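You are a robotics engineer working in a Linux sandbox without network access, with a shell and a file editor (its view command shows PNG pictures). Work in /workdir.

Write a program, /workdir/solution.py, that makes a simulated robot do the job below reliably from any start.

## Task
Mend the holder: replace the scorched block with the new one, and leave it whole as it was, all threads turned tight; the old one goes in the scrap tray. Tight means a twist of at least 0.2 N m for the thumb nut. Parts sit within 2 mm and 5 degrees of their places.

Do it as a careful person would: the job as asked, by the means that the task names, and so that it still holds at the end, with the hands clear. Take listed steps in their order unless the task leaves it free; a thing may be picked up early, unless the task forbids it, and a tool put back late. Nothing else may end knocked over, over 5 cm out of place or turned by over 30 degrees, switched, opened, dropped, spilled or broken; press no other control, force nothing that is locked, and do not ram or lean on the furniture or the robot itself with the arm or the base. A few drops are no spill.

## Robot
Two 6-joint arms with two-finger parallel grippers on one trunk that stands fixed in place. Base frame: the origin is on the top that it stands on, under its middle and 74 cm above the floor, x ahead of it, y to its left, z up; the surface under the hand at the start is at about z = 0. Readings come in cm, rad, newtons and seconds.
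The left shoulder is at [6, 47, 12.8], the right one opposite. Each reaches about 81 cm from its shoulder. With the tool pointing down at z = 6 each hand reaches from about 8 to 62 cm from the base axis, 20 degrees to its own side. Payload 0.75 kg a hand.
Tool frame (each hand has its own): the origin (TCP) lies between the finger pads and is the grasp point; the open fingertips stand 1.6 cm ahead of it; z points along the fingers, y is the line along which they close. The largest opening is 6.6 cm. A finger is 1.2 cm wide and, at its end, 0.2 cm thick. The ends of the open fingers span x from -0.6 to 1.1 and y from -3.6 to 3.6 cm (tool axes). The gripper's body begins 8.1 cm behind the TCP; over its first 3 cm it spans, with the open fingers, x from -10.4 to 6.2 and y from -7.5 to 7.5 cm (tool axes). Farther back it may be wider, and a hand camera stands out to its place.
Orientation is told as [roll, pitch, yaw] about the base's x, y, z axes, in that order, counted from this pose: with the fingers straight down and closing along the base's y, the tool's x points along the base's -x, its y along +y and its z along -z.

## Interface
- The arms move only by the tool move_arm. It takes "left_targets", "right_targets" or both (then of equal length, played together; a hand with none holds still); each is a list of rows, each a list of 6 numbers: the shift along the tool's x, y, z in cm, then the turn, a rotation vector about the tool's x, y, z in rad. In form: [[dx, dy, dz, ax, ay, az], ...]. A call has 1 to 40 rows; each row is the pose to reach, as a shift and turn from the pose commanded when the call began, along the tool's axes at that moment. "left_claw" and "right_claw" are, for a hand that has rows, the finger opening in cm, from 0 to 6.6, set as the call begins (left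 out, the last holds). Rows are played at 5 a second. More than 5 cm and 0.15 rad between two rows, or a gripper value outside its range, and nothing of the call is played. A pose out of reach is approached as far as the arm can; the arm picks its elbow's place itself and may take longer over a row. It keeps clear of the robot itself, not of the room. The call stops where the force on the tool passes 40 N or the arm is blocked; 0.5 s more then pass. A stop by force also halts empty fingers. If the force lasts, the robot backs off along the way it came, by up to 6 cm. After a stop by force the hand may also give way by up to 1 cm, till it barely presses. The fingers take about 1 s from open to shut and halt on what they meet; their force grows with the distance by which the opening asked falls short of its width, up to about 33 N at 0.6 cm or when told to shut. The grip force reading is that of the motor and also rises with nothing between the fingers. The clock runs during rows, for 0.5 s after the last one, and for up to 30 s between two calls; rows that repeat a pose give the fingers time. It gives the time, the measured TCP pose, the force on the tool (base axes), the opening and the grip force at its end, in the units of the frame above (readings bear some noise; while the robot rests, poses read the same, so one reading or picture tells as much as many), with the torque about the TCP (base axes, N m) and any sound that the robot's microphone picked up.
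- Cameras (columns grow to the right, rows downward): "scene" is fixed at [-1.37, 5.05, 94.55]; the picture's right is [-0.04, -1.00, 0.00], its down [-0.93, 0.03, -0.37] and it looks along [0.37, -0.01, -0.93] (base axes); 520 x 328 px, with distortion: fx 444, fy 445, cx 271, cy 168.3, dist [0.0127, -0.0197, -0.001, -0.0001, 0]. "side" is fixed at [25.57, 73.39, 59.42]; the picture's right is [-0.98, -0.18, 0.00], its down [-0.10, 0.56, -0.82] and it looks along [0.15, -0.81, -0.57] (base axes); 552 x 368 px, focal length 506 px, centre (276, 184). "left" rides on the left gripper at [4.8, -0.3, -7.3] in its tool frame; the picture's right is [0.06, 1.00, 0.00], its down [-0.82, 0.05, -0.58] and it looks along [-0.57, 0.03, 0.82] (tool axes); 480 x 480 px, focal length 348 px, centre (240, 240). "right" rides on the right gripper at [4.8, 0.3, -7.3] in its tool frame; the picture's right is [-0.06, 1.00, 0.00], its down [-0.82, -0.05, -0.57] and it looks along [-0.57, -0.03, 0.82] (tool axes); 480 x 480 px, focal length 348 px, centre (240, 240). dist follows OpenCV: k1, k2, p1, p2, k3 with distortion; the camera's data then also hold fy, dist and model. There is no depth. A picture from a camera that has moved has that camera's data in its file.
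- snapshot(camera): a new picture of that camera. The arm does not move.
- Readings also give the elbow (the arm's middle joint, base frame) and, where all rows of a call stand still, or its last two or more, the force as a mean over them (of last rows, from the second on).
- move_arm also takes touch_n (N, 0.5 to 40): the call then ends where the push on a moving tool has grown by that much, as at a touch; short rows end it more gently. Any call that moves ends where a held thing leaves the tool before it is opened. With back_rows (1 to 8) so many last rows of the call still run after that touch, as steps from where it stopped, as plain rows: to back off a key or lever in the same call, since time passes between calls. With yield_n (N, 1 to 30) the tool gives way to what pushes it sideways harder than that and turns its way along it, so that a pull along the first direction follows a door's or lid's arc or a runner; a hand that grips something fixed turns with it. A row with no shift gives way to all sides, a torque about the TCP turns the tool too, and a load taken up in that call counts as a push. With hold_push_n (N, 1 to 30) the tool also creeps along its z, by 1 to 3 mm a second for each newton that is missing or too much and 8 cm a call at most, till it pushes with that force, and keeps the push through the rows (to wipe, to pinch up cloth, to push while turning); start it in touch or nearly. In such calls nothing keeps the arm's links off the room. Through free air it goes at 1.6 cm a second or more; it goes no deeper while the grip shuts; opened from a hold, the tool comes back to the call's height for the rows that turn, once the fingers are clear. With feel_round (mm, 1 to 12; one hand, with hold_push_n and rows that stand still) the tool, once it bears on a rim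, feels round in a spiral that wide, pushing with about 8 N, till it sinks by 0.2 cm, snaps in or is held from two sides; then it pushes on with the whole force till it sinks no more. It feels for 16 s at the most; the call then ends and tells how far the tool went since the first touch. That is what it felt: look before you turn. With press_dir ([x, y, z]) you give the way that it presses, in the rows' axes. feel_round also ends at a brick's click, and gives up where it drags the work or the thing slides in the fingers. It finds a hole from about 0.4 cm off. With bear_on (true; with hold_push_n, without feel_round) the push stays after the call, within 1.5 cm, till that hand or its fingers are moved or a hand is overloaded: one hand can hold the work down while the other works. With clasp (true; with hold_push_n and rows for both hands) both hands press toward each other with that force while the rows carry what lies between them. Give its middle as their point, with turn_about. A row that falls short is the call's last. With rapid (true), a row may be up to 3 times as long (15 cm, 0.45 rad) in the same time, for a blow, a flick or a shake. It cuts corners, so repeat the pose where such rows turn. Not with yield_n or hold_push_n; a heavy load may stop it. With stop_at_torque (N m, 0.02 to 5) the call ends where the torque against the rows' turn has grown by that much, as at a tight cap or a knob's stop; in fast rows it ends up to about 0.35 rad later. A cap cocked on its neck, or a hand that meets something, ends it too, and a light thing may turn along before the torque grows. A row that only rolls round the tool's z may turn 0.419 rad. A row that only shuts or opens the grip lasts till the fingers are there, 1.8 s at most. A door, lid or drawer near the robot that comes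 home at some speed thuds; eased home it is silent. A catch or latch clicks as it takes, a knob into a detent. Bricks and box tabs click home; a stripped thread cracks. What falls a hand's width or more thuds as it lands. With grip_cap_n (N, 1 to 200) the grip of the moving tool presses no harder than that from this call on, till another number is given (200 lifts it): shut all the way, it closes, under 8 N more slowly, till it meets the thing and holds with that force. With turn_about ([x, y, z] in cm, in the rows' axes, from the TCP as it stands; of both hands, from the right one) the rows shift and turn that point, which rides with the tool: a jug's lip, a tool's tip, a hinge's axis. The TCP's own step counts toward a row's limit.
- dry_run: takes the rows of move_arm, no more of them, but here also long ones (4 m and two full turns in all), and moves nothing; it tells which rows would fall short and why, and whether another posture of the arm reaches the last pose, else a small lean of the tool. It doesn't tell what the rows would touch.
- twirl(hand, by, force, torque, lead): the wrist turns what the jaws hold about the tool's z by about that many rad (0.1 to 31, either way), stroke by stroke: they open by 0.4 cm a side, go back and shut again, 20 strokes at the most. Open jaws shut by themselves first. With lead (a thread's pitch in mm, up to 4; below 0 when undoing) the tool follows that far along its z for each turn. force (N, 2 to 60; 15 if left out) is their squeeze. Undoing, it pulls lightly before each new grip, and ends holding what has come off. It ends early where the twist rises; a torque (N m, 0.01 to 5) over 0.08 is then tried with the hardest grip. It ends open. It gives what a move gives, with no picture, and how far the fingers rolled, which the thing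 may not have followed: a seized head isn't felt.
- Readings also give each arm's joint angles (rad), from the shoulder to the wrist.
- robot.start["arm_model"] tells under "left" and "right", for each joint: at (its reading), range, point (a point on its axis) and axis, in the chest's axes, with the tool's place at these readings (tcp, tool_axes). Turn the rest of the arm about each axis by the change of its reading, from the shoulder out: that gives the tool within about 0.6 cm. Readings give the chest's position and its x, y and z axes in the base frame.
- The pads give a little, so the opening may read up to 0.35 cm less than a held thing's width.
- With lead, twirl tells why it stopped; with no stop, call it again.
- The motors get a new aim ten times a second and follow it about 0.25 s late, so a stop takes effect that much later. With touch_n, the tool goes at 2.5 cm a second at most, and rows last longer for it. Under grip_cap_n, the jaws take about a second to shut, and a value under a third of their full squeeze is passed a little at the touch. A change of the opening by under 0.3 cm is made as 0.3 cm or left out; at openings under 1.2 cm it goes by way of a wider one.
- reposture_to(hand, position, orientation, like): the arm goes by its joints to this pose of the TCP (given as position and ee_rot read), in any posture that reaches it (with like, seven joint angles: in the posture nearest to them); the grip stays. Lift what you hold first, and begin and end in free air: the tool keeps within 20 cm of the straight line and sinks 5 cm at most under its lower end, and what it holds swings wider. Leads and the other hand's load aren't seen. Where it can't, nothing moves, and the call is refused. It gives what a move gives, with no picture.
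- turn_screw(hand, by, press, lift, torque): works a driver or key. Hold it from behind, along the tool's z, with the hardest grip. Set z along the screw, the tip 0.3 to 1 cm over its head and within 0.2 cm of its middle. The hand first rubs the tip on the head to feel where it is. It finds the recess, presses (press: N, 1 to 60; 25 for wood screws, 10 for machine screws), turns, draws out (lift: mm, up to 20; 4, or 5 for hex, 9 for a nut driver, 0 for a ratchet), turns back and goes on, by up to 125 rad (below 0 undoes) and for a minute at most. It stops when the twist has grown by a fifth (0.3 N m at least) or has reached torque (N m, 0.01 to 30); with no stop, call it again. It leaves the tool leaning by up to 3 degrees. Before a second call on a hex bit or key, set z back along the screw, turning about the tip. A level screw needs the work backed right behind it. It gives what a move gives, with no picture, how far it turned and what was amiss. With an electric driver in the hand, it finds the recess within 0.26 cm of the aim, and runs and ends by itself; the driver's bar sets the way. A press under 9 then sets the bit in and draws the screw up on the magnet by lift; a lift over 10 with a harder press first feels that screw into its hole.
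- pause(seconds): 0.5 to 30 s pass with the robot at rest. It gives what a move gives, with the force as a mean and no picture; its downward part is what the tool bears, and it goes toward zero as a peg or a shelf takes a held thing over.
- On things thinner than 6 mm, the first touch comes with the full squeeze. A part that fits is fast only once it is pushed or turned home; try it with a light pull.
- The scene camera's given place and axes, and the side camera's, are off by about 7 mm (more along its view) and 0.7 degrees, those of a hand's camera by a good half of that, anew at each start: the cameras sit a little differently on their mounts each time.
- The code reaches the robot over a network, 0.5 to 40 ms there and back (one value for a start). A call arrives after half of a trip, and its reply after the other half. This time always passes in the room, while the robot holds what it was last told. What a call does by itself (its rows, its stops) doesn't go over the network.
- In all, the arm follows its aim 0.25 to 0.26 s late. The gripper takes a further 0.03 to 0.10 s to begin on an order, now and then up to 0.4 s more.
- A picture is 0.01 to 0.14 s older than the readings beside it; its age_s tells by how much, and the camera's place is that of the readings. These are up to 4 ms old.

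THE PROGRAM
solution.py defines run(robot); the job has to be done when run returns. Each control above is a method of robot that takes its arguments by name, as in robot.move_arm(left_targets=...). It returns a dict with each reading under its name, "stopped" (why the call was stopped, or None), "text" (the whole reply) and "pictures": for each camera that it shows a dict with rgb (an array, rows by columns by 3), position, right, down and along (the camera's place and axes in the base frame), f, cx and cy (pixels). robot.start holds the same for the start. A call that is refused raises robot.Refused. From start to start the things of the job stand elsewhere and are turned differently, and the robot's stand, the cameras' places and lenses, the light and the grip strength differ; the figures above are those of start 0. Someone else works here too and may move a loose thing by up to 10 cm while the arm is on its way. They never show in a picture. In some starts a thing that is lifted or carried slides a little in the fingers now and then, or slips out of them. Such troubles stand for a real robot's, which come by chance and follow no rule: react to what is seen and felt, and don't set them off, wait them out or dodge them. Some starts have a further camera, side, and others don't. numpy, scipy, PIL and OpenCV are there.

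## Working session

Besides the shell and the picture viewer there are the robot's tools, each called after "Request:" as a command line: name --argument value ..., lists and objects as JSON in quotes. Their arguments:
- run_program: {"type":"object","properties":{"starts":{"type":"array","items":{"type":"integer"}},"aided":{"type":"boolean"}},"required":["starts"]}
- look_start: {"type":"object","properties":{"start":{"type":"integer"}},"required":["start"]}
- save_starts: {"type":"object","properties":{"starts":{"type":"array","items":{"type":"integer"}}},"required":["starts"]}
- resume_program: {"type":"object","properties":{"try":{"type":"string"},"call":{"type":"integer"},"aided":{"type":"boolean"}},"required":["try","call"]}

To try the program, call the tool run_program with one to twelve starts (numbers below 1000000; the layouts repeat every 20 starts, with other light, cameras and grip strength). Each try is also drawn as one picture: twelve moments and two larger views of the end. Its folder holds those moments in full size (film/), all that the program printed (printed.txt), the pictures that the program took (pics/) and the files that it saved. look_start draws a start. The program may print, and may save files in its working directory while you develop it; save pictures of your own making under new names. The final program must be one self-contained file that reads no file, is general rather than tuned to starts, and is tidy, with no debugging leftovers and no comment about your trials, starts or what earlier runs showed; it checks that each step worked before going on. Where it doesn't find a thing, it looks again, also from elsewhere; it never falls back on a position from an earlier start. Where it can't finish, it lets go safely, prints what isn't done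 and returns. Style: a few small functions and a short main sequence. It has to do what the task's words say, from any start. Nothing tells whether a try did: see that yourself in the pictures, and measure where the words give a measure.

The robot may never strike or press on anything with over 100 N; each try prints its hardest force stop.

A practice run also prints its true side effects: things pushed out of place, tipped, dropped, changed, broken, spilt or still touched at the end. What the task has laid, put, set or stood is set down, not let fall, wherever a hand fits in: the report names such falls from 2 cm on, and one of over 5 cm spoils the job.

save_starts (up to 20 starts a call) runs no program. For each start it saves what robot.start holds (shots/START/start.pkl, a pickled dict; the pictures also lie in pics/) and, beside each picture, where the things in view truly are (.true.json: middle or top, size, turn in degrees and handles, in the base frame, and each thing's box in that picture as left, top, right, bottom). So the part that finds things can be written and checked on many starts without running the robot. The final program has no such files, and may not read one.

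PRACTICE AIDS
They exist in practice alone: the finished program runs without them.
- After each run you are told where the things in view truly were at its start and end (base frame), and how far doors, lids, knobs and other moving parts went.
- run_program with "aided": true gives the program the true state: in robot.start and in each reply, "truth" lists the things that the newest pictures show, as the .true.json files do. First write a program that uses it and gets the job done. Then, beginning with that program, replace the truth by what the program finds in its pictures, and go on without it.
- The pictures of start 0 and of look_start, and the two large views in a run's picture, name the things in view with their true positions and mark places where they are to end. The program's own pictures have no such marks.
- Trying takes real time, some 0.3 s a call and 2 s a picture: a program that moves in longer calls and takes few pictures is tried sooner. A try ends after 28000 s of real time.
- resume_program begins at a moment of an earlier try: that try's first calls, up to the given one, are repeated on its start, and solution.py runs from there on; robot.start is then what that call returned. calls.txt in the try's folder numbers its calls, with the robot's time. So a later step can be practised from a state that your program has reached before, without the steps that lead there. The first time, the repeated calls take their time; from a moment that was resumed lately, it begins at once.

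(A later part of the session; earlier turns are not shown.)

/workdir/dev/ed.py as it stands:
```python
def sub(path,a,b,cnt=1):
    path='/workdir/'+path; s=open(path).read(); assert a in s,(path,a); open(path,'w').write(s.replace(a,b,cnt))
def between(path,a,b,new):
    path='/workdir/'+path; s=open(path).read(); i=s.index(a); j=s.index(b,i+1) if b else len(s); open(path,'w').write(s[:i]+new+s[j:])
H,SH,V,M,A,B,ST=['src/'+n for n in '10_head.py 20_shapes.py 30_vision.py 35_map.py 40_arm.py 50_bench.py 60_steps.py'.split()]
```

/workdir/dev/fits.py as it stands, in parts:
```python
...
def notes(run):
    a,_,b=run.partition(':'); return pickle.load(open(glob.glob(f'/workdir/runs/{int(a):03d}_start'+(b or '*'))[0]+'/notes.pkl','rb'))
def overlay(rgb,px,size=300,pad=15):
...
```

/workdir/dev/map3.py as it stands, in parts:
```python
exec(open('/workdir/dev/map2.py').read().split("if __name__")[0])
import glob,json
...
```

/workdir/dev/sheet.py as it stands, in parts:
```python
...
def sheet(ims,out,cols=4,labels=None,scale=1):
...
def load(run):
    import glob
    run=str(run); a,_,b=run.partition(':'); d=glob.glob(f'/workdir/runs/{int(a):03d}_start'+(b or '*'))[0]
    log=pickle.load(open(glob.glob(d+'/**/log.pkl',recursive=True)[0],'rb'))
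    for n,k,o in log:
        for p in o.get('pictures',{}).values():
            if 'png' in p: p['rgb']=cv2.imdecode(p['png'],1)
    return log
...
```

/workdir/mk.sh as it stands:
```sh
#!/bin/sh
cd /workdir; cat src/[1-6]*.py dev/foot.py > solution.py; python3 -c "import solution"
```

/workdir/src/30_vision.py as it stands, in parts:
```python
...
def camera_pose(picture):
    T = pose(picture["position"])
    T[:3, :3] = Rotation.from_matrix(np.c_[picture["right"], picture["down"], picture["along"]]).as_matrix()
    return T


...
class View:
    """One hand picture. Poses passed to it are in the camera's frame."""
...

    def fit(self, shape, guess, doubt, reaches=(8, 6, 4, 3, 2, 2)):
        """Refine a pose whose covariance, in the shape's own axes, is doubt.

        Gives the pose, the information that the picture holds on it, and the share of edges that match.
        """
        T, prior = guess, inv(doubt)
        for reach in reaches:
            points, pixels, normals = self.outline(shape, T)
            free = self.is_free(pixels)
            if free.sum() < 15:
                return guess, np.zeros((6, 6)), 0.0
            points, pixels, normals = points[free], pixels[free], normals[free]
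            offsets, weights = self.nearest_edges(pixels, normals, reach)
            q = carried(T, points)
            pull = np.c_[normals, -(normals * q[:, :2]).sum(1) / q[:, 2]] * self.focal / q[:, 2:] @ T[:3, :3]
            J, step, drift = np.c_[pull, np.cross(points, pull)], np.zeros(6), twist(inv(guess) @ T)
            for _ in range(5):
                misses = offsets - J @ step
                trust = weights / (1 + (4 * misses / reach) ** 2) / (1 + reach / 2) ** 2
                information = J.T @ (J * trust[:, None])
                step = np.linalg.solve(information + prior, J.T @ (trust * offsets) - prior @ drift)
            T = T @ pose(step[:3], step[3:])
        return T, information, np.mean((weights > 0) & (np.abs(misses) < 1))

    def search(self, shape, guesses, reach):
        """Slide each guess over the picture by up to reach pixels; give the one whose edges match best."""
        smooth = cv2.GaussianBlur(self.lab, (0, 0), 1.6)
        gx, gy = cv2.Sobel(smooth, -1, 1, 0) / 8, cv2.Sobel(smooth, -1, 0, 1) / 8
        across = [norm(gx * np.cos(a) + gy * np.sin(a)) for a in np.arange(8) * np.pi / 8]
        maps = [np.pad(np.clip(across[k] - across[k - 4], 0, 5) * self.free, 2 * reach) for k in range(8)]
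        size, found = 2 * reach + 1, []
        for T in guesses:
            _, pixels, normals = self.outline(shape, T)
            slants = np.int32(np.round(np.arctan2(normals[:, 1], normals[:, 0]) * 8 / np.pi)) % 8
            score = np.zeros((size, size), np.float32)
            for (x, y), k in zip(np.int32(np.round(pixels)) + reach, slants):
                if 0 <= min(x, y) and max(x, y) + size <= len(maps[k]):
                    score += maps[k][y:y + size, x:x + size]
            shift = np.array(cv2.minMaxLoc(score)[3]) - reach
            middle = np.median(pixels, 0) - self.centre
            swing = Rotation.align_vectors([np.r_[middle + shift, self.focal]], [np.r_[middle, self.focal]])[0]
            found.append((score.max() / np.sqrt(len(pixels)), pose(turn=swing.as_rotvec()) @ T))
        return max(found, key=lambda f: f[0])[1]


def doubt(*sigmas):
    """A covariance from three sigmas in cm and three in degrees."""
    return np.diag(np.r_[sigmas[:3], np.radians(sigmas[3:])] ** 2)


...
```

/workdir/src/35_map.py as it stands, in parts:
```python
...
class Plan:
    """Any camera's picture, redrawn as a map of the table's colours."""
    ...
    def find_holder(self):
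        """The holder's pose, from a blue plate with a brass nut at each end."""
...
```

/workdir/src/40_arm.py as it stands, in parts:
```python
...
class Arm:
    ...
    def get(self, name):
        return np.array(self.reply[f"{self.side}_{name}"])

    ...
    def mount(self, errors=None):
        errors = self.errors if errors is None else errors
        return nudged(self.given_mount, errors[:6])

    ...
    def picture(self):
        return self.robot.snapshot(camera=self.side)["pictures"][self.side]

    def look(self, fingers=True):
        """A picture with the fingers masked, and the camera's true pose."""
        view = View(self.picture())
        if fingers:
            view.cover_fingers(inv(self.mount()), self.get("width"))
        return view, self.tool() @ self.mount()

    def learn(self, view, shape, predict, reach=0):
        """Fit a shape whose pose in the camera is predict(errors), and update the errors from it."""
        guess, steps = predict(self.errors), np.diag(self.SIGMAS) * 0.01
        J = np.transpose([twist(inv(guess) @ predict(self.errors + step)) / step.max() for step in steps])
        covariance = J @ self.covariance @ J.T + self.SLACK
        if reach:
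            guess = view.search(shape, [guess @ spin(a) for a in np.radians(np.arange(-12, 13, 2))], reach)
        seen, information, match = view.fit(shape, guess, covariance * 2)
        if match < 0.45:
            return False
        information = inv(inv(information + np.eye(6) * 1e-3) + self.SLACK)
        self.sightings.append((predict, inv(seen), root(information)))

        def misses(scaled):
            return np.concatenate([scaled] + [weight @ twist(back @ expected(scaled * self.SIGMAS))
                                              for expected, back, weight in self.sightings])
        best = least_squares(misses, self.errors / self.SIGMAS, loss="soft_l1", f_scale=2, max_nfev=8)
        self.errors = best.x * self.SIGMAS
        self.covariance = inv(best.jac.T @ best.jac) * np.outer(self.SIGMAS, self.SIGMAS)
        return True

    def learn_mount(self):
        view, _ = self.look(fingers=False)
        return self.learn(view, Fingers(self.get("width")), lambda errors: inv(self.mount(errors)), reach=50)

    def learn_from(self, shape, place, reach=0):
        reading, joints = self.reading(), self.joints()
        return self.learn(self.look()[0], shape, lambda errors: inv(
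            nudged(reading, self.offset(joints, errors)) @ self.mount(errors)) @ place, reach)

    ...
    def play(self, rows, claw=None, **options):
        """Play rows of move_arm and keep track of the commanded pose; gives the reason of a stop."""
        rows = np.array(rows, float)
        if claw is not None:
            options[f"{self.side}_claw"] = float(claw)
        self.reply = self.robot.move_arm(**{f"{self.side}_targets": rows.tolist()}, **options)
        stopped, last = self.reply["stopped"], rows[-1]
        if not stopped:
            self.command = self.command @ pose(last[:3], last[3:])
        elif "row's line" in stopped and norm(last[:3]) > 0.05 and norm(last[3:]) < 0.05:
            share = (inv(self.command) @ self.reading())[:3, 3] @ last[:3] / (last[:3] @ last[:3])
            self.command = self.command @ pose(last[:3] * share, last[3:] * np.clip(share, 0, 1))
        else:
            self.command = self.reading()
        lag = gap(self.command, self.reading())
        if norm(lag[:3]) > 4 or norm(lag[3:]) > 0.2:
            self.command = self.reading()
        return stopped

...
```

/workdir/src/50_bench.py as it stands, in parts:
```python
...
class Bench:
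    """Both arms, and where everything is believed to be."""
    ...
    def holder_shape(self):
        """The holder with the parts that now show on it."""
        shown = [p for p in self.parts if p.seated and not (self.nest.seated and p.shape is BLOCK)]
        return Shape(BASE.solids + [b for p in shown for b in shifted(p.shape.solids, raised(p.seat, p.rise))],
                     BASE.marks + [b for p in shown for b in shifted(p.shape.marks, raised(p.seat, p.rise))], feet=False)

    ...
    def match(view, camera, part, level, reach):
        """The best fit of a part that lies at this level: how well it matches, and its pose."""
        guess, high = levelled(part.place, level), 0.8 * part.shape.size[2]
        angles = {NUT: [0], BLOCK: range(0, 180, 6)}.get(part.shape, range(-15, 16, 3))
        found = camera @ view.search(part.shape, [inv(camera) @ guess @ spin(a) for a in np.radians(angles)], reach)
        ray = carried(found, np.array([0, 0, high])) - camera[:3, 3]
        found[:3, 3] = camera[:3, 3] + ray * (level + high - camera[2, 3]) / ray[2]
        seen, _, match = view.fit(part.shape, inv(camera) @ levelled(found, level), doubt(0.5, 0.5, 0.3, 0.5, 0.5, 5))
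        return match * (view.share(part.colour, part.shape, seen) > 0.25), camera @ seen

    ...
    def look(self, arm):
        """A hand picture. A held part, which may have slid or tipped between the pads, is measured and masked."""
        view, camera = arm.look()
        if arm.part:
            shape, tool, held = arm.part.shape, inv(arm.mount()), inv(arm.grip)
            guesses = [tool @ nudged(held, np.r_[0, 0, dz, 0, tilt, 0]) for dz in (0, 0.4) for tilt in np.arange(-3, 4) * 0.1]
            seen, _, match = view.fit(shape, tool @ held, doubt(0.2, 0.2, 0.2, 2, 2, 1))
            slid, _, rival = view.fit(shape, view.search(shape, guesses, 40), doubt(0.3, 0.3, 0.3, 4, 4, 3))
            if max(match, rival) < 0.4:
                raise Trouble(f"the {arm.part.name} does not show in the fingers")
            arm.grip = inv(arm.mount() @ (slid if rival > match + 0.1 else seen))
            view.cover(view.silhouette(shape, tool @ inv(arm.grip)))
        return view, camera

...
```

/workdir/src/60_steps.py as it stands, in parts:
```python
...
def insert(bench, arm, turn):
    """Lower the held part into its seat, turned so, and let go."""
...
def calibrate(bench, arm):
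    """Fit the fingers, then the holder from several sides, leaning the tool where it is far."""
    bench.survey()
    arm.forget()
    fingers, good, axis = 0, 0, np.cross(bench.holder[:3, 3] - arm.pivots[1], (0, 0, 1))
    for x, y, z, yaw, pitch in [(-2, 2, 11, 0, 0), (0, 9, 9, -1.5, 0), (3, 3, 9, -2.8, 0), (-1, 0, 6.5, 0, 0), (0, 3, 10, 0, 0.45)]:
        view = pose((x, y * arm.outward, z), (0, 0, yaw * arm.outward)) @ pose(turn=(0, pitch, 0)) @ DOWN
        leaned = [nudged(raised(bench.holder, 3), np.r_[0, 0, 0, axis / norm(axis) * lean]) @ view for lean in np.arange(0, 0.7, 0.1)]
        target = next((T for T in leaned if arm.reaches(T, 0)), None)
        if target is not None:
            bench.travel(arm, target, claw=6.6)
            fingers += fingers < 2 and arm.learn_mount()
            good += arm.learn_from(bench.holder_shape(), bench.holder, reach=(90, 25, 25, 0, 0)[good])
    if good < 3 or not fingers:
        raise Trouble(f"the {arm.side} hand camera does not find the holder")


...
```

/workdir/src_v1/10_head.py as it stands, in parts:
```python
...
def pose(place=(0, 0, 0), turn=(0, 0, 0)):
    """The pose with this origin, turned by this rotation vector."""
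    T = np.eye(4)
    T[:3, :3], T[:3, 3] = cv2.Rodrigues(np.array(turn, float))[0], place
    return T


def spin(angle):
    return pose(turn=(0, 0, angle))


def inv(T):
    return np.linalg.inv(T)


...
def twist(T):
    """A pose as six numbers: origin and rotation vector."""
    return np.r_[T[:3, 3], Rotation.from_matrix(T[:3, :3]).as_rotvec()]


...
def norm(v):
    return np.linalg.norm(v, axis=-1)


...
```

```bash
cd /workdir; for r in runs/01[67]*; do echo -n "$r: "; awk '/> unscrew/{on=1} on&&/fit Shape/{printf "%d ",$4*100}' $r/trace.txt | cut -c1-200; echo; done; sed -n 1,200p runs/017_start36/trace.txt | cut -c1-150
```

```text
runs/016_start31: 84 85 85 83 89 81 95 96 

runs/016_start32: 79 85 83 87 83 80 86 94 97 97 90 96 82 82 78 79 80 87 80 82 84 84 83 86 82 87 

runs/016_start33: 87 92 87 85 91 85 91 94 92 82 97 87 85 84 

runs/016_start34: 85 85 86 82 88 79 92 97 95 91 95 90 72 81 72 63 95 77 66 76 

runs/016_start35: 80 86 84 85 88 79 93 97 95 93 90 81 86 83 76 87 86 95 83 77 91 75 78 81 78 80 79 82 80 83 85 95 

runs/016_start36: 82 82 84 83 89 83 88 96 81 82 95 83 80 80 81 79 81 78 75 71 80 46 79 

runs/016_start37: 86 84 83 82 89 83 72 92 95 93 87 76 93 69 79 73 77 68 75 69 75 72 77 67 75 67 

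runs/016_start38: 83 81 83 84 90 83 85 94 85 86 95 91 76 81 80 80 73 81 72 86 87 81 76 76 77 70 76 90 

runs/017_start24: 32 32 38 40 33 43 39 39 35 40 35 41 77 84 78 84 81 83 80 83 80 85 82 83 

runs/017_start26: 84 82 83 80 88 83 91 97 82 80 94 92 76 81 76 75 79 84 79 86 

runs/017_start29: 86 86 86 84 82 82 90 97 91 80 94 88 73 80 82 75 82 57 80 83 

runs/017_start31: 85 86 84 80 87 80 94 93 85 83 92 80 82 85 80 83 82 80 87 84 82 84 88 83 78 71 84 87 84 82 90 

runs/017_start33: 89 92 89 90 89 81 87 93 92 91 99 91 89 87 77 91 86 87 87 86 

runs/017_start36: 82 84 84 82 89 78 92 93 83 83 95 88 80 81 82 83 88 91 82 82 

runs/017_start37: 86 83 82 81 87 80 77 92 96 87 86 87 80 78 74 81 86 81 92 70 81 94 

runs/017_start39: 78 73 80 75 85 74 81 91 83 81 90 91 78 78 73 63 77 85 79 79 88 

[3] > calibrate left
[3] > survey
[7]  fit Fingers 1.0 [-0.3  0.   2.1  0.4 -0.3  0.3]
[8]  fit Shape 0.89 [-1.4 -0.6  3.4 -1.4  1.4 -0.9]
[11]  fit Fingers 1.0 [-0.2  0.  -0.1 -0.  -0.1  0. ]
[12]  fit Shape 0.92 [ 0.1  0.  -0.2  0.2 -0.1 -0.2]
[15]  fit Shape 0.73 [-0.5 -0.3  0.6 -0.   0.1 -0.2]
[18]  fit Shape 0.85 [ 0.4 -0.7  0.4 -0.   0.   0. ]
[20]  fit Shape 0.98 [-0.4 -0.5  0.3 -0.1  0.2  0. ]
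[20] > calibrate right
[20] > survey
[26]  fit Fingers 0.99 [-0.2 -0.2  1.   0.   0.8  0. ]
[27]  fit Shape 0.9 [-1.7  0.4 -1.2  0.   2.7  0.4]
[30]  fit Fingers 1.0 [-0.2  0.1  0.  -0.1  0.2 -0.1]
[31]  fit Shape 0.94 [-0.5  0.2 -1.5 -0.9  1.2  0.8]
[34]  fit Shape 0.77 [ 0.2  0.2  0.2  0.1 -0.3 -0.1]
[37]  fit Shape 0.82 [ 0.2  0.3  0.3 -0.1 -0.1  0.1]
[39]  fit Shape 0.99 [ 0.1  0.9  0.1  0.1  0.1 -0.2]
[39] > unscrew thumb nut
[39] > survey thumb nut
[41] > straddle thumb nut
[43]  fit Shape 0.82 [-0.3  0.6 -0.3  0.2  0.   0.1]
[45]  fit Shape 0.84 [-0.  -0.1 -0.2  0.2 -0.1  0. ]
[54] turn -5.2 0.1 -0.08 32.7 [([29.5, -6.4, 4.7], -153.0, 0)]
[60] turn -5.2 0.21 -0.1 32.9 [([29.5, -6.4, 4.8], 144.0, 0)]
[66] turn -5.2 0.31 -0.07 33.2 [([29.5, -6.4, 4.9], 81.0, 0)]
[75] turn -5.2 0.41 -0.07 32.7 [([29.5, -6.4, 5.0], 18.0, 0)]
[81] turn -5.2 0.52 -0.05 33.3 [([29.5, -6.4, 5.1], -44.0, 0)]
[82] pull -0.01 [ -0.3   0.6 -14. ]
[92] turn -5.2 0.62 -0.03 33.2 [([29.5, -6.4, 5.2], -107.0, 0)]
[93] pull 0.04 [  1.5   3.3 -21.4]
[103] turn -5.2 0.72 -0.06 33.0 [([29.5, -6.4, 5.3], -171.0, 0)]
[104] pull 0.6 [-0.8 -0.6 -2.7]
[106]  fit nut 0.85 [ 1.5 -0.1 -0.7  0.3 -0.8  0. ]
[106]  fit nut 0.86 [-0.7  0.6  1.4  0.5 -0.   0. ]
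[106] > set_down right
[110]  fit nut 0.85 [ 0.2  0.  -0.2  0.2 -0.3 -0. ]
[110]  fit nut 0.83 [ 0.3  0.4 -0.3  0.5 -0.5 -0. ]
[112] STOP row 6 (right hand): touch
[115] > unscrew thumb nut
[115] > survey thumb nut
[119] > straddle thumb nut
[121]  fit Shape 0.84 [-0.3  0.   0.1 -0.   0.  -0.1]
[123]  fit Shape 0.82 [-0.4  0.3 -0.2 -0.1  0.  -0.1]
[139] turn -5.2 0.1 -0.05 33.0 [([29.5, 6.4, 4.7], -153.0, 0)]
[146] turn -5.2 0.21 -0.03 32.8 [([29.5, 6.4, 4.8], 145.0, 0)]
[155] turn -5.2 0.31 -0.06 33.0 [([29.5, 6.4, 4.9], 82.0, 0)]
[164] turn -5.2 0.41 -0.03 32.6 [([29.5, 6.4, 5.0], 19.0, 0)]
[171] turn -5.2 0.52 -0.03 32.9 [([29.5, 6.4, 5.1], -44.0, 0)]
[172] pull 0.02 [  1.   -2.7 -14.7]
[179] turn -5.2 0.62 -0.06 33.2 [([29.5, 6.4, 5.2], -107.0, 0)]
[180] pull 0.01 [ 3.2 -2.5 -6.9]
[189] turn -5.2 0.72 -0.08 32.3 [([29.5, 6.4, 5.3], -170.0, 0)]
[190] pull 0.52 [ 0.9 -0.1 -3. ]
[192]  fit nut 0.87 [ 0.2  0.  -0.9  0.2 -0.9  0. ]
[192]  fit nut 0.85 [-1.5  0.2  1.5  0.5  5.   0. ]
[192] > set_down left
[196]  fit nut 0.82 [ 0.2  0.  -0.2  0.2 -0.4  0. ]
[196]  fit nut 0.82 [ 0.3  0.  -0.2  0.3 -0.5 -0. ]
[198] STOP row 6 (left hand): touch
[201] > clear_away nest
[201] > survey nest
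[205] > pick nest
[205] > straddle nest
[208]  fit Shape 0.89 [ 0.2  0.2  0.2 -0.1 -0.1  0. ]
[210]  fit Shape 0.78 [ 0.1 -0.1 -0.2 -0.1 -0.1  0.1]
[219]  fit nest 0.72 [ 0.5 -0.4 -0.1  0.2 -0.   0.1]
[219]  fit nest 0.65 [ 0.6 -0.4  1.8 -0.7 -2.4  0. ]
[219] > set_down right
[223]  fit nest 0.75 [ 0.   0.  -0.1  0.2 -0.1  0. ]
[223]  fit nest 0.75 [ 0.3  0.   0.   0.2 -0.3  0. ]
[229] STOP row 7 (right hand): touch
[232] > scrap
[232] > survey scorched block scrap tray
[235] > pick scorched block
[235] > straddle scorched block
[237]  fit Shape 0.92 [ 0.3  0.   0.6 -0.1 -0.4 -0. ]
[239]  fit Shape 0.93 [-0.1 -0.2  0.5 -0.  -0.1 -0.1]
[249]  fit block 0.99 [-0.4 -0.2  0.6 -0.4  0.1  0.1]
[249]  fit block 0.99 [ 0.5 -0.2  0.7 -0.5 -0.2  0. ]
[253]  fit block 0.99 [ 0.  -0.  -0.1 -0.   0.  -0. ]
[253]  fit block 0.99 [ 0.3 -0.  -0.1 -0.  -0.1 -0.1]
[253]  fit tray 1.0 [-0.  -0.  -0.6 -0.1 -0.  -0.3]
[253]  share red 1.0
[253] > set_down right
[255]  fit block 0.99 [-0.   0.  -0.   0.   0.1 -0. ]
[255]  fit block 0.99 [-0.4  0.   0.   0.   0.3  0. ]
[257] STOP row 5 (right hand): touch
[260] > survey scorched block scrap tray
[263] > fit new block
[263] > survey new block
[264] > pick new block
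[264] > scout new block
[267]  fit block 0.99 [-0.8 -0.5  0.9 -0.1  0.1  0.3]
[267]  share white 0.77
[267] > straddle new block
[269]  fit block 0.99 [-0.4  0.2  1.1 -0.1  0.2 -0.1]
[269]  share white 0.73
[271]  fit block 1.0 [-0.2  0.   0.7 -0.1  0.3  0.1]
[271]  share white 0.65
[277]  fit block 0.94 [-0.5 -0.5  0.2  0.   0.7  0.1]
[277]  fit block 0.94 [-0.3  0.5  0.4  0.4  0.6  0.3]
[277] > insert left
[281]  fit block 0.93 [ 0.1  0.  -0.1  0.2  0.1  0.1]
[281]  fit block 0.94 [ 0.1  0.  -0.2  0.3  0.1  0.2]
[281]  fit Shape 0.83 [-0.   0.1  0.8  0.  -0.2  0. ]
[290] press 0.92 [-0.1  0.1 -9.2  0.4  0.1 -0.1] [-0.4 -0.2  0.4]
[291] press 0.38 [ 0.2  0.2 -3.8  0.4  0.  -0.1] [ 0.6 -0.4  0. ]
[292] press 0.05 [ 0.4  0.  -0.5  0.5  0.1 -0.1] [0.7 0.4 4.8]
[296]  fit Shape 0.83 [-0.1  0.1  0.4  0.2 -0.   0. ]
[297]  fit Shape 0.95 [ 0.1 -0.   0.3 -0.   0.2 -0.1]
[297] > fit nest
[297] > survey nest
[301] > pick nest
[301] > scout nest
[304]  fit nest 0.88 [ 0.3 -0.2 -0.2 -0.  -0.2  0.1]
[304]  share blue 0.92
[304] > straddle nest
[307]  fit nest 0.88 [ 0.1 -0.2 -0.1 -0.1  0.1  0. ]
[307]  share blue 0.91
[309]  fit nest 0.86 [-0.  -0.   0.1 -0.2  0.3  0. ]
[309]  share blue 0.91
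[316]  fit nest 0.74 [-0.2  0.3 -0.5  0.2  0.1 -0.1]
[316]  fit nest 0.73 [-0.2  0.  -0.6  0.2  0.2 -0.1]
[316] > insert right
[320]  fit nest 0.68 [-0.   0.1 -0.1  0.2 -0.  -0. ]
[320]  fit nest 0.68 [ 0.2 -0.2 -0.2  0.1 -0.2  0. ]
[320]  fit Shape 0.88 [ 0.3 -0.3  0.2 -0.1 -0.1 -0.2]
[325] press 1.92 [ -0.1  -0.4 -19.2  -0.1   0.2  -0. ] [-0.2  0.7  1.5]
[326] press 1.34 [ -0.1   0.2 -13.4   0.2   0.   -0. ] [ 0.6 -0.1  1. ]
[327] press 0.56 [ 0.2  0.1 -5.6  0.3  0.  -0.1] [ 0.   0.8 -0.9]
[328] press 0.01 [-0.  -0.6 -0.1  0.1  0.  -0. ] [-0.4 -1.   4.2]
[332]  fit Shape 0.8 [ 0.5 -0.5  0.  -0.1  0.2 -0.1]
[333]  fit Shape 0.81 [ 0.  -0.1 -0.2 -0.1 -0.2  0. ]
[333] > screw_on thumb nut
[333] > survey thumb nut
[337] > start_thread thumb nut
[337] > pick thumb nut
[337] > scout thumb nut
[340]  fit nut 0.95 [-0.7 -0.1 -1.8  0.  -0.  -0. ]
[340]  share brass 0.92
[340] > straddle thumb nut
[342]  fit nut 0.87 [-0.4  0.3 -1.7  0.  -0.1  0. ]
[342]  share brass 0.91
[344]  fit nut 0.82 [ 0.2 -0.2  0.2  0.1 -0.   0. ]
[344]  share brass 0.91
[354]  fit nut 0.31 [-0.3  0.4  0.7 -0.1 -0.  -0. ]
[354]  fit nut 0.58 [-0.1  1.3 -0.5  0.4  0.2 -0. ]
[355] STOP row 1 (right hand): the held thing left the tool
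[355] TROUBLE the thumb nut slipped out of the fingers
[355] > let_go
[358] > screw_on thumb nut
[358] > survey thumb nut
[362] > start_thread thumb nut
[362] > pick thumb nut
[362] > scout thumb nut
[365]  fit nut 0.96 [-0.2  0.8 -2.7 -0.1 -0.   0. ]
[365]  share brass 0.92
[365] > straddle thumb nut
[367]  fit nut 0.91 [-0.3  0.2 -1.8 -0.  -0.  -0. ]
[367]  share brass 0.92
[369]  fit nut 0.8 [ 0.1  0.3  0.2  0.  -0.   0. ]
[369]  share brass 0.9
[374]  fit nut 0.74 [ 0.4  0.7 -1.2 -1.8  0.1  0. ]
[374]  fit nut 0.81 [-0.2  0.1  2.5  1.9 -0.1  0. ]
[379]  fit nut 0.88 [ 0.1  0.2 -0.1  2.1  0.1  0. ]
[379]  fit nut 0.89 [-0.  -1.6  1.8 -3.5 -0.   0. ]
[379]  fit Shape 0.82 [ 0.2 -0.3  0.1  0.2  0.  -0.1]
[379] grip [-0.06 -0.01  2.12] [ 0.25 -0.26]
[385] down [ 0.7  0.1 -6.3  0.   0.2 -0.2] [ 0.1 -0.2  4.8] [([29.5, -6.4, 5.3], 27.0, 0)]
[387] pull -0.0 [  1.6   3.8 -16.9]
[393] turn 5.2 0.53 0.05 33.0 [([29.5, -6.4, 5.1], 154.0, 0)]
[398] turn 5.2 0.43 0.06 33.6 [([29.5, -6.4, 5.0], -143.0, 0)]
[405] turn 5.2 0.33 0.0 33.0 [([29.5, -6.4, 4.9], -80.0, 0)]
[413] turn 5.2 0.22 0.07 32.7 [([29.5, -6.4, 4.8], -17.0, 0)]
[420] turn 5.2 0.12 0.03 32.8 [([29.5, -6.4, 4.7], 45.0, 0)]
[428] STOP row 13 (right hand): the torque grew by the amount asked
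[429] turn 5.2 0.02 -0.26 33.1 [([29.5, -6.4, 4.6], 155.0, 0)]
[438] turn 0.45 0.01 0.31 33.2 [([29.5, -6.4, 4.6], 149.0, 0)]
[445] turn 0.45 0.0 0.31 33.3 [([29.5, -6.4, 4.6], 149.0, 0)]
[448]  fit Shape 0.83 [-0.2 -0.2  0.1  0.3 -0.   0. ]
[449]  fit Shape 0.88 [-0.  -0.1 -0.1  0.1 -0.1 -0. ]
[449] > screw_on thumb nut
[449] > survey thumb nut
[452] > start_thread thumb nut
[452] > pick thumb nut
[452] > scout thumb nut
[454]  fit nut 0.93 [ 0.5 -0.6 -2.2  0.   0.1  0. ]
[454]  share brass 0.92
[454] > straddle thumb nut
[456]  fit nut 0.96 [-0.3 -0.1 -0.1 -0.   0.  -0. ]
[456]  share brass 0.91
[458]  fit nut 0.82 [ 0.1 -0.4 -0.4 -0.1  0.   0. ]
[458]  share brass 0.9
[466]  fit nut 0.83 [-1.7 -0.2 -1.3  2.1 -0.5  0. ]
[466]  fit nut 0.74 [ 0.   0.1  3.  -1.3 -0.5  0. ]
[471]  fit nut 0.8 [-0.  -0.1 -0.2  0.3  0.1 -0. ]
[471]  fit nut 0.85 [ 0.1  1.5  1.9  3.1 -0.  -0. ]
[471]  fit Shape 0.91 [-0.3 -0.   0.4  0.1  0.2  0.1]
[471] grip [0.02 0.01 2.18] [-2.75 -0.61]
```

```bash
cd /workdir; rm -rf src_v2; cp -r src src_v2; cat > /tmp/e.py <<'EOF'
import sys; sys.path.insert(0,'/workdir/dev')
from ed import *
sub(V,'''    def fit(self, shape, guess, doubt, reaches=(8, 6, 4, 3, 2, 2)):
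        """Refine a pose whose covariance, in the shape's own axes, is doubt.

        Gives the pose, the information that the picture holds on it, and the share of edges that match.
        """
        T, prior = guess, inv(doubt)
''','''    def fit(self, shape, guess, doubt, reaches=(8, 6, 4, 3, 2, 2), start=None):
        """Refine a pose whose covariance, in the shape's own axes, is doubt.

        Gives the pose, the information that the picture holds on it, and the share of edges that match.
        """
        T, prior = guess if start is None else start, inv(doubt)
''')
sub(V,'''by up to reach pixels; give the one whose edges match best."""''','''by up to reach pixels; give them in the order of their edges' match."""''')
sub(V,'''        return max(found, key=lambda f: f[0])[1]
''','''        return [T for _, T in sorted(found, key=lambda f: -f[0])]

    def find(self, shape, guess, doubt, reach):
        """Like fit, for a pose that may be far off: the best fit from several likely poses."""
        steps = np.random.default_rng(0).multivariate_normal(np.zeros(6), doubt, 50)
        starts = self.search(shape, [guess @ pose(step[:3], step[3:]) for step in steps], reach)[:5]
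        fits = [self.fit(shape, guess, doubt, (16, 12, 8, 6, 4, 3, 2, 2), start) for start in [guess] + starts]
        return max(fits, key=lambda fit: fit[2] * np.trace(fit[1]) ** 0.1)
''')
sub(B,"view.search(part.shape, [inv(camera) @ guess @ spin(a) for a in np.radians(angles)], reach)","view.search(part.shape, [inv(camera) @ guess @ spin(a) for a in np.radians(angles)], reach)[0]")
sub(B,"view.search(shape, guesses, 40)","view.search(shape, guesses, 40)[0]")
between(A,"    def learn(self","        information = inv(inv(",'''    def learn(self, view, shape, predict, least_match):
        """Fit a shape whose pose in the camera is predict(errors), and update the errors from it."""
        guess, steps = predict(self.errors), np.diag(self.SIGMAS) * 0.01
        J = np.transpose([twist(inv(guess) @ predict(self.errors + step)) / step.max() for step in steps])
        seen, information, match = view.find(shape, guess, 2 * (J @ self.covariance @ J.T + self.SLACK), 60)
        if match < least_match:
            return False
''')
sub(A,"lambda errors: inv(self.mount(errors)), reach=50)","lambda errors: inv(self.mount(errors)), 0.85)")
sub(A,"def learn_from(self, shape, place, reach=0):","def learn_from(self, shape, place):")
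sub(A,"@ self.mount(errors)) @ place, reach)","@ self.mount(errors)) @ place, 0.65)")
sub(ST,", reach=(90, 25, 25, 0, 0)[good])",")")
EOF
python3 /tmp/e.py; ./mk.sh
cat > dev/cal.py <<'EOF'
import sys,glob,time,pickle; sys.path.insert(0,'/workdir/dev'); sys.path.insert(0,'/workdir')
from sheet import load
import numpy as np
np.set_printoptions(precision=2,suppress=True,linewidth=170)
src=''.join(open(f).read() for f in sorted(glob.glob('/workdir/src/[1-6]*.py'))); S={}; exec(src,S); globals().update(S)
_find=View.find; out=[]
def find2(s,shape,*a,**k):
    r=_find(s,shape,*a,**k); out.append(('F' if isinstance(shape,Fingers) else '')+'%d'%(r[2]*100)); return r
View.find=find2
class Fake:
    def __init__(s,log): s.start=log[0][2]; s.now=None
    def snapshot(s,camera): return s.now
for run in sys.argv[1:]:
    log=load(run); a,_,b=run.partition(':'); N=pickle.load(open(glob.glob(f'/workdir/runs/{int(a):03d}_start{b}')[0]+'/notes.pkl','rb'))
    T=open(glob.glob(f'/workdir/runs/{int(a):03d}_start{b}')[0]+'/trace.txt').read().split('\n')
    end=[int(l[1:l.index(']')]) for l in T if '> unscrew' in l][0]
    r=Fake(log); bench=Bench(r); t0=time.time()
    pic=[o['pictures']['scene'] for n,k,o in log if n=='snapshot' and k['camera']=='scene'][0]
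    bench.holder=Plan(pic,camera_pose(pic)).find_holder()
    kinds={n[1]:n[6] for n in N}; out.clear(); later=[]
    for i,(n,k,o) in enumerate(log[:end+130]):
        if n=='move_arm':
            for arm in bench.arms:
                if arm.side+'_targets' in k: arm.reply=o
        if i in kinds:
            arm=[x for x in bench.arms if x.side==k['camera']][0]; r.now=o
            if i<=end:
                if kinds[i]=='Fingers': arm.learn_mount()
                else: arm.learn_from(bench.holder_shape(),bench.holder)
            elif kinds[i]=='Shape' and len(later)<4:
                view,cam=arm.look(); seen,_,m=view.fit(bench.holder_shape(),inv(cam)@bench.holder,doubt(.1,.1,.1,.3,.3,.3))
                later.append('%d/%.1f'%(m*100,10*norm((cam@seen-bench.holder)[:3,3])))
    print(run,' '.join(out),'|',' '.join(later),'| %.0fs'%(time.time()-t0),(bench.arms[0].errors[:3]),(bench.arms[1].errors[:3]),flush=True)
EOF
(python3 dev/cal.py 17:24 17:26 17:29 17:33 17:39 16:35 & python3 dev/cal.py 17:31 17:36 17:37 16:32 16:34 16:38; wait)
```

```text
17:31 F99 90 F100 84 74 80 98 F100 90 F100 87 84 80 93 | 85/0.7 86/0.6 82/0.3 80/0.1 | 66s [-0.33  0.16  0.14] [ 0.21 -0.32  0.29]
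17:24 F100 91 F100 93 F98 78 F100 78 98 F99 80 F100 87 F100 79 72 80 | 84/0.6 86/0.5 88/0.8 87/0.5 | 67s [ 0.8  -0.26 -1.2 ] [-0.24 -0.32  0.8 ]
17:36 F100 89 F100 92 81 84 97 F99 89 F100 95 75 82 98 | 82/0.7 83/0.2 84/0.4 82/0.6 | 61s [-0.06 -0.12 -0.27] [ 0.18 -0.06  0.01]
17:26 F100 89 F100 88 F99 81 80 96 F99 92 F100 91 76 83 96 | 84/0.3 79/0.5 80/0.6 80/0.5 | 60s [-0.29  0.01  0.52] [ 0.18  0.12 -0.42]
17:37 F99 85 F100 86 79 79 96 F100 82 F100 84 87 81 96 | 86/0.9 82/0.3 82/0.1 80/0.5 | 58s [-0.01  0.12 -0.68] [-0.16 -0.3  -0.03]
17:29 F100 52 F100 93 F97 75 F95 84 F99 97 F100 87 F100 90 85 78 87 | 85/0.2 87/0.3 84/0.8 84/0.7 | 60s [-0.79  0.05  0.53] [-0.01 -0.18  0.17]
16:32 F99 46 F100 92 83 81 96 F100 87 F100 92 78 82 97 | 79/0.6 85/0.9 83/0.8 86/0.5 | 57s [ 0.16 -0.31  0.37] [-0.13  0.43  0.43]
17:33 F98 89 F99 93 83 86 98 F99 86 F100 84 F100 81 F96 79 77 | 88/0.7 92/0.4 89/1.5 90/0.9 | 57s [-0.03 -0.67 -0.32] [ 0.78 -0.03 -0.38]
16:34 F100 87 F100 89 82 80 97 F100 88 F100 91 75 82 84 | 84/1.7 85/0.9 85/1.4 82/0.6 | 56s [-0.17  0.02  0.21] [0.13 0.03 0.57]
17:39 F99 88 F100 79 F99 87 F94 76 89 F99 86 F100 83 77 77 96 | 77/1.3 73/0.2 78/1.0 74/0.9 | 57s [-0.41 -0.15  0.38] [-0.17  0.23  0.38]
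16:38 F99 89 F100 85 85 79 96 F100 90 F100 91 76 79 96 | 83/0.7 81/0.4 74/0.6 76/0.9 | 61s [-0.59 -0.37 -0.12] [ 0.3  -0.48 -0.39]
16:35 F100 88 F100 94 84 84 94 F98 85 F100 92 80 80 97 | 81/0.3 86/0.1 83/0.2 84/0.4 | 60s [-0.18  0.15  0.8 ] [ 0.32 -0.01 -0.81]
```

```bash
cd /workdir; sed -i 's/self.SLACK), 60)/self.SLACK), 90)/' src/40_arm.py; python3 dev/cal.py 17:29 16:32; ls shots; ls shots/11 shots/11/pics; python3 - <<'EOF'
import json,glob
for s in range(20):
    f=glob.glob(f'/workdir/shots/{s}/**/*scene*.true.json',recursive=True)
    if not f: print(s,'none'); continue
    T=json.load(open(f[0])); T=T if isinstance(T,list) else T.get('things',T)
    print(s,[(t['name'][:12],[round(v) for v in t.get('centre',t.get('top',[]))],[round(v) for v in t.get('size',[])],t.get('yaw')) for t in T if not any(k in t['name'] for k in ('nut','nest','scorch','stud'))])
EOF
```

```text
17:29 F100 87 F100 93 F97 76 F95 84 F99 96 F100 87 F100 90 85 78 87 | 85/0.3 86/0.3 85/0.7 83/0.6 | 65s [-0.79  0.06  0.53] [-0.01 -0.18  0.17]
16:32 F99 87 F100 92 81 81 96 F100 87 F100 92 78 82 97 | 79/0.6 85/0.9 82/1.0 87/0.3 | 65s [ 0.15 -0.3   0.38] [-0.13  0.43  0.43]
0
1
10
11
12
13
14
15
16
17
18
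19
2
3
4
5
6
7
8
9
shots/11:
pics
start.pkl

shots/11/pics:
000_left.json
000_left.png
000_left.true.json
000_right.json
000_right.png
000_right.true.json
000_scene.json
000_scene.png
000_scene.true.json
000_side.json
000_side.png
000_side.true.json
0 [('block', [38, 4, 2], [4, 3, 3], -133.0), ('scrap tray', [33, -14, 0], [13, 9], -105.0), ('scrap tray', [33, -14, 1], [14, 10, 3], -105.0), ('test holder ', [63, 10, 13], [42, 19, 26], -101.0), ('parts bin', [37, -47, 5], [14, 21, 10], -92.0)]
1 [('block', [32, 12, 2], [4, 3, 3], -45.0), ('scrap tray', [33, -17, 0], [13, 9], -105.0), ('scrap tray', [33, -17, 1], [14, 10, 3], -105.0), ('test holder ', [56, -1, 13], [42, 19, 26], -89.0)]
2 [('block', [37, 6, 2], [4, 3, 3], 168.0), ('scrap tray', [30, -13, 0], [13, 9], 176.0), ('scrap tray', [30, -13, 1], [14, 10, 3], 176.0), ('test holder ', [59, -1, 13], [42, 19, 26], -104.0), ('parts bin', [37, -52, 5], [14, 21, 10], -92.0)]
3 [('block', [39, 8, 2], [4, 3, 3], -36.0), ('scrap tray', [25, -7, 0], [13, 9], -70.0), ('scrap tray', [25, -7, 1], [14, 10, 3], -70.0), ('test holder ', [59, 3, 13], [42, 19, 26], -79.0), ('parts bin', [37, -42, 5], [14, 21, 10], -92.0)]
4 [('block', [41, 41, 2], [4, 3, 3], 11.0), ('scrap tray', [35, -8, 0], [13, 9], -96.0), ('scrap tray', [35, -8, 1], [14, 10, 3], -96.0), ('test holder ', [60, 19, 13], [42, 19, 26], -107.0)]
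5 [('block', [37, 7, 2], [4, 3, 3], 121.0), ('scrap tray', [34, -12, 0], [13, 9], -82.0), ('scrap tray', [34, -12, 1], [14, 10, 3], -82.0), ('test holder ', [58, 7, 13], [42, 19, 26], -77.0), ('parts bin', [32, -52, 5], [14, 21, 10], -92.0)]
6 [('block', [26, 17, 2], [4, 3, 3], 169.0), ('scrap tray', [42, 6, 0], [13, 9], -106.0), ('scrap tray', [42, 6, 1], [14, 10, 3], -106.0), ('test holder ', [62, 0, 13], [42, 19, 26], -93.0)]
7 [('block', [36, -11, 2], [4, 3, 3], 126.0), ('scrap tray', [16, -13, 0], [13, 9], 40.0), ('test holder ', [59, 2, 13], [42, 19, 26], -105.0), ('scrap tray', [16, -13, 1], [14, 10, 3], 40.0), ('parts bin', [37, -57, 5], [14, 21, 10], -92.0)]
8 [('block', [42, 17, 2], [4, 3, 3], 93.0), ('scrap tray', [37, -11, 0], [13, 9], -85.0), ('scrap tray', [37, -11, 1], [14, 10, 3], -85.0), ('test holder ', [57, 17, 13], [42, 19, 26], -88.0)]
9 [('block', [24, 18, 2], [4, 3, 3], 81.0), ('scrap tray', [24, -16, 0], [13, 9], -123.0), ('scrap tray', [24, -16, 1], [14, 10, 3], -123.0), ('test holder ', [59, 15, 13], [42, 19, 26], -78.0), ('parts bin', [37, -47, 5], [14, 21, 10], -92.0)]
10 [('block', [22, 12, 2], [4, 3, 3], -73.0), ('scrap tray', [22, -27, 0], [13, 9], -77.0), ('test holder ', [56, 11, 13], [42, 19, 26], -94.0), ('scrap tray', [22, -27, 1], [14, 10, 3], -77.0), ('parts bin', [32, -57, 5], [14, 21, 10], -92.0)]
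11 [('block', [48, 21, 2], [4, 3, 3], 173.0), ('scrap tray', [24, -23, 0], [13, 9], -125.0), ('test holder ', [56, -9, 13], [42, 19, 26], -84.0), ('scrap tray', [24, -23, 1], [14, 10, 3], -125.0)]
12 [('block', [37, 18, 2], [4, 3, 3], 98.0), ('scrap tray', [27, -24, 0], [13, 9], -94.0), ('scrap tray', [27, -24, 1], [14, 10, 3], -94.0), ('test holder ', [61, -4, 13], [42, 19, 26], -91.0)]
13 [('block', [17, 22, 2], [4, 3, 3], -148.0), ('scrap tray', [29, -3, 0], [13, 9], -82.0), ('parts bin', [32, -42, 5], [14, 21, 10], -92.0), ('harness clip', [59, -40, 1], [4, 1, 2], -20.0), ('parts bin', [61, -42, 5], [14, 21, 10], -88.0), ('harness clip', [61, -45, 1], [4, 1, 2], 10.0), ('harness clip', [67, -42, 1], [4, 1, 2], -82.0), ('test holder ', [52, 21, 13], [42, 19, 26], -78.0), ('parts bin', [32, 71, 5], [14, 21, 10], -88.0)]
14 [('block', [21, 13, 2], [4, 3, 3], -80.0), ('scrap tray', [38, -11, 0], [13, 9], -105.0), ('scrap tray', [38, -11, 1], [14, 10, 3], -105.0), ('test holder ', [61, 21, 13], [42, 19, 26], -92.0)]
15 [('block', [33, 10, 2], [4, 3, 3], -67.0), ('scrap tray', [22, -12, 0], [13, 9], -57.0), ('scrap tray', [22, -12, 1], [14, 10, 3], -57.0), ('test holder ', [53, 18, 13], [42, 19, 26], -89.0)]
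16 [('block', [22, 14, 2], [4, 3, 3], -128.0), ('scrap tray', [28, -24, 0], [13, 9], -117.0), ('scrap tray', [28, -24, 1], [14, 10, 3], -117.0), ('test holder ', [54, 4, 13], [42, 19, 26], -93.0)]
17 [('block', [18, 3, 2], [4, 3, 3], -38.0), ('scrap tray', [27, -11, 0], [13, 9], -76.0), ('scrap tray', [27, -11, 1], [14, 10, 3], -76.0), ('test holder ', [53, 15, 13], [42, 19, 26], -100.0)]
18 [('block', [32, 1, 2], [4, 3, 3], 97.0), ('scrap tray', [23, -24, 0], [13, 9], -98.0), ('test holder ', [52, 8, 13], [42, 19, 26], -108.0), ('scrap tray', [23, -24, 1], [14, 10, 3], -98.0), ('parts bin', [32, -57, 5], [14, 21, 10], -92.0)]
19 [('block', [13, 3, 2], [4, 3, 3], 36.0), ('scrap tray', [22, -24, 0], [13, 9], -97.0), ('scrap tray', [22, -24, 1], [14, 10, 3], -97.0), ('test holder ', [55, 10, 13], [42, 19, 26], -75.0), ('parts bin', [32, -57, 5], [14, 21, 10], -92.0)]
```

```bash
cd /workdir; python3 - <<'EOF'
import sys; sys.path.insert(0,'dev')
from sheet import *
import glob
ims=[];lab=[]
for s in (11,18,13):
    for c in ('scene','side'):
        f=f'/workdir/shots/{s}/pics/000_{c}.png'
        im=cv2.imread(f)
        if im is not None: ims.append(im[...,::-1]); lab.append(f'{s} {c}')
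sheet(ims,'/workdir/view/a.png',2,lab)
EOF
cat dev/map2.py; grep -n "" runs/017_start31/trace.txt | sed -n '/\[26[0-9]\]/,/\[29[0-9]\]/p' | head -40 | cut -c1-160
```

```text
import sys; sys.path.insert(0,'/workdir/dev'); sys.path.insert(0,'/workdir')
from sheet import *
for f in sorted(__import__('glob').glob('/workdir/src/[1-3]*.py')): exec(open(f).read())
np.set_printoptions(precision=1,suppress=True,linewidth=200)
def paint(pl):
    im=pl.rgb.copy()//2
    for n,c in dict(white=(255,255,255),red=(255,0,0),brown=(160,80,0),brass=(255,220,0),blue=(0,80,255)).items(): im[pl.masks[n]]=c
    cv2.drawContours(im,blobs(pl.furniture),-1,(0,255,0),1); cv2.drawContours(im,blobs(pl.holder),-1,(255,0,255),1)
    return im[::-1,::-1]
def scenes(log): return [i for i,(n,k,o) in enumerate(log) if n=='snapshot' and k['camera']=='scene']
def plan(log,i):
    p=log[scenes(log)[0]][2]['pictures']['scene']; H=Plan(p,camera_pose(p)).find_holder()
    p=list(log[i][2]['pictures'].values())[0]; return Plan(p,camera_pose(p),H)
if __name__=='__main__':
    ims=[]
    for arg in sys.argv[1:]:
        run,c=arg.split('/'); log=load(run); i=int(c)
        if log[i][0]!='snapshot': i=min(j for j in scenes(log) if j>=i)
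        pl=plan(log,i); ims+=[pl.rgb[::-1,::-1],paint(pl)]
        print(i,{c:[T[:2,3].round(1).tolist() for T in pl.candidates(c,s.size)] for c,s in dict(white=BLOCK,brown=BLOCK,brass=NUT,blue=NEST,red=TRAY).items()})
    sheet(ims,'/workdir/view/a.png',2)
92:[262] > fit new block
93:[262] > survey new block
94:[263] > pick new block
95:[263] > scout new block
96:[265]  fit block 1.0 [-0.1  0.5  1.8  0.1 -0.  -0.3]
97:[265]  share white 0.79
98:[265] > straddle new block
99:[267]  fit block 1.0 [-0.  -0.4  1.8 -0.1 -0.1  0. ]
100:[267]  share white 0.83
101:[269]  fit block 1.0 [-0.4 -0.5  1.7 -0.2 -0.  -0.1]
102:[269]  share white 0.79
103:[274]  fit block 0.99 [ 0.  -0.3  0.2 -0.6 -0.2  0.1]
104:[274]  fit block 0.99 [ 0.  -0.3  0.2 -0.6 -0.2  0.2]
105:[274] > insert left
106:[278]  fit block 0.89 [-0.  -0.3 -0.4 -4.1 -0.  -0.1]
107:[278]  fit block 0.87 [ 0.2  0.6  0.3  1.9 -0.1 -0.4]
108:[278]  fit Shape 0.85 [ 0.1  0.2  0.3  0.   0.  -0.1]
109:[283] press 0.82 [-0.3 -0.2 -8.2 -0.2 -0.1 -0.1] [0.  1.3 6.2]
110:[286] press 0.15 [ 0.4 -0.7 -1.5 -0.6 -0.3 -0.4] [ 0.4 -2.4  2.8]
111:[289] press 0.17 [-0.1 -0.9 -1.7 -0.1 -0.2 -0.6] [ 0.7 -1.5  8.3]
112:[293]  fit Shape 0.83 [-0.2  0.5  0.6 -0.1  0.1 -0.1]
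```

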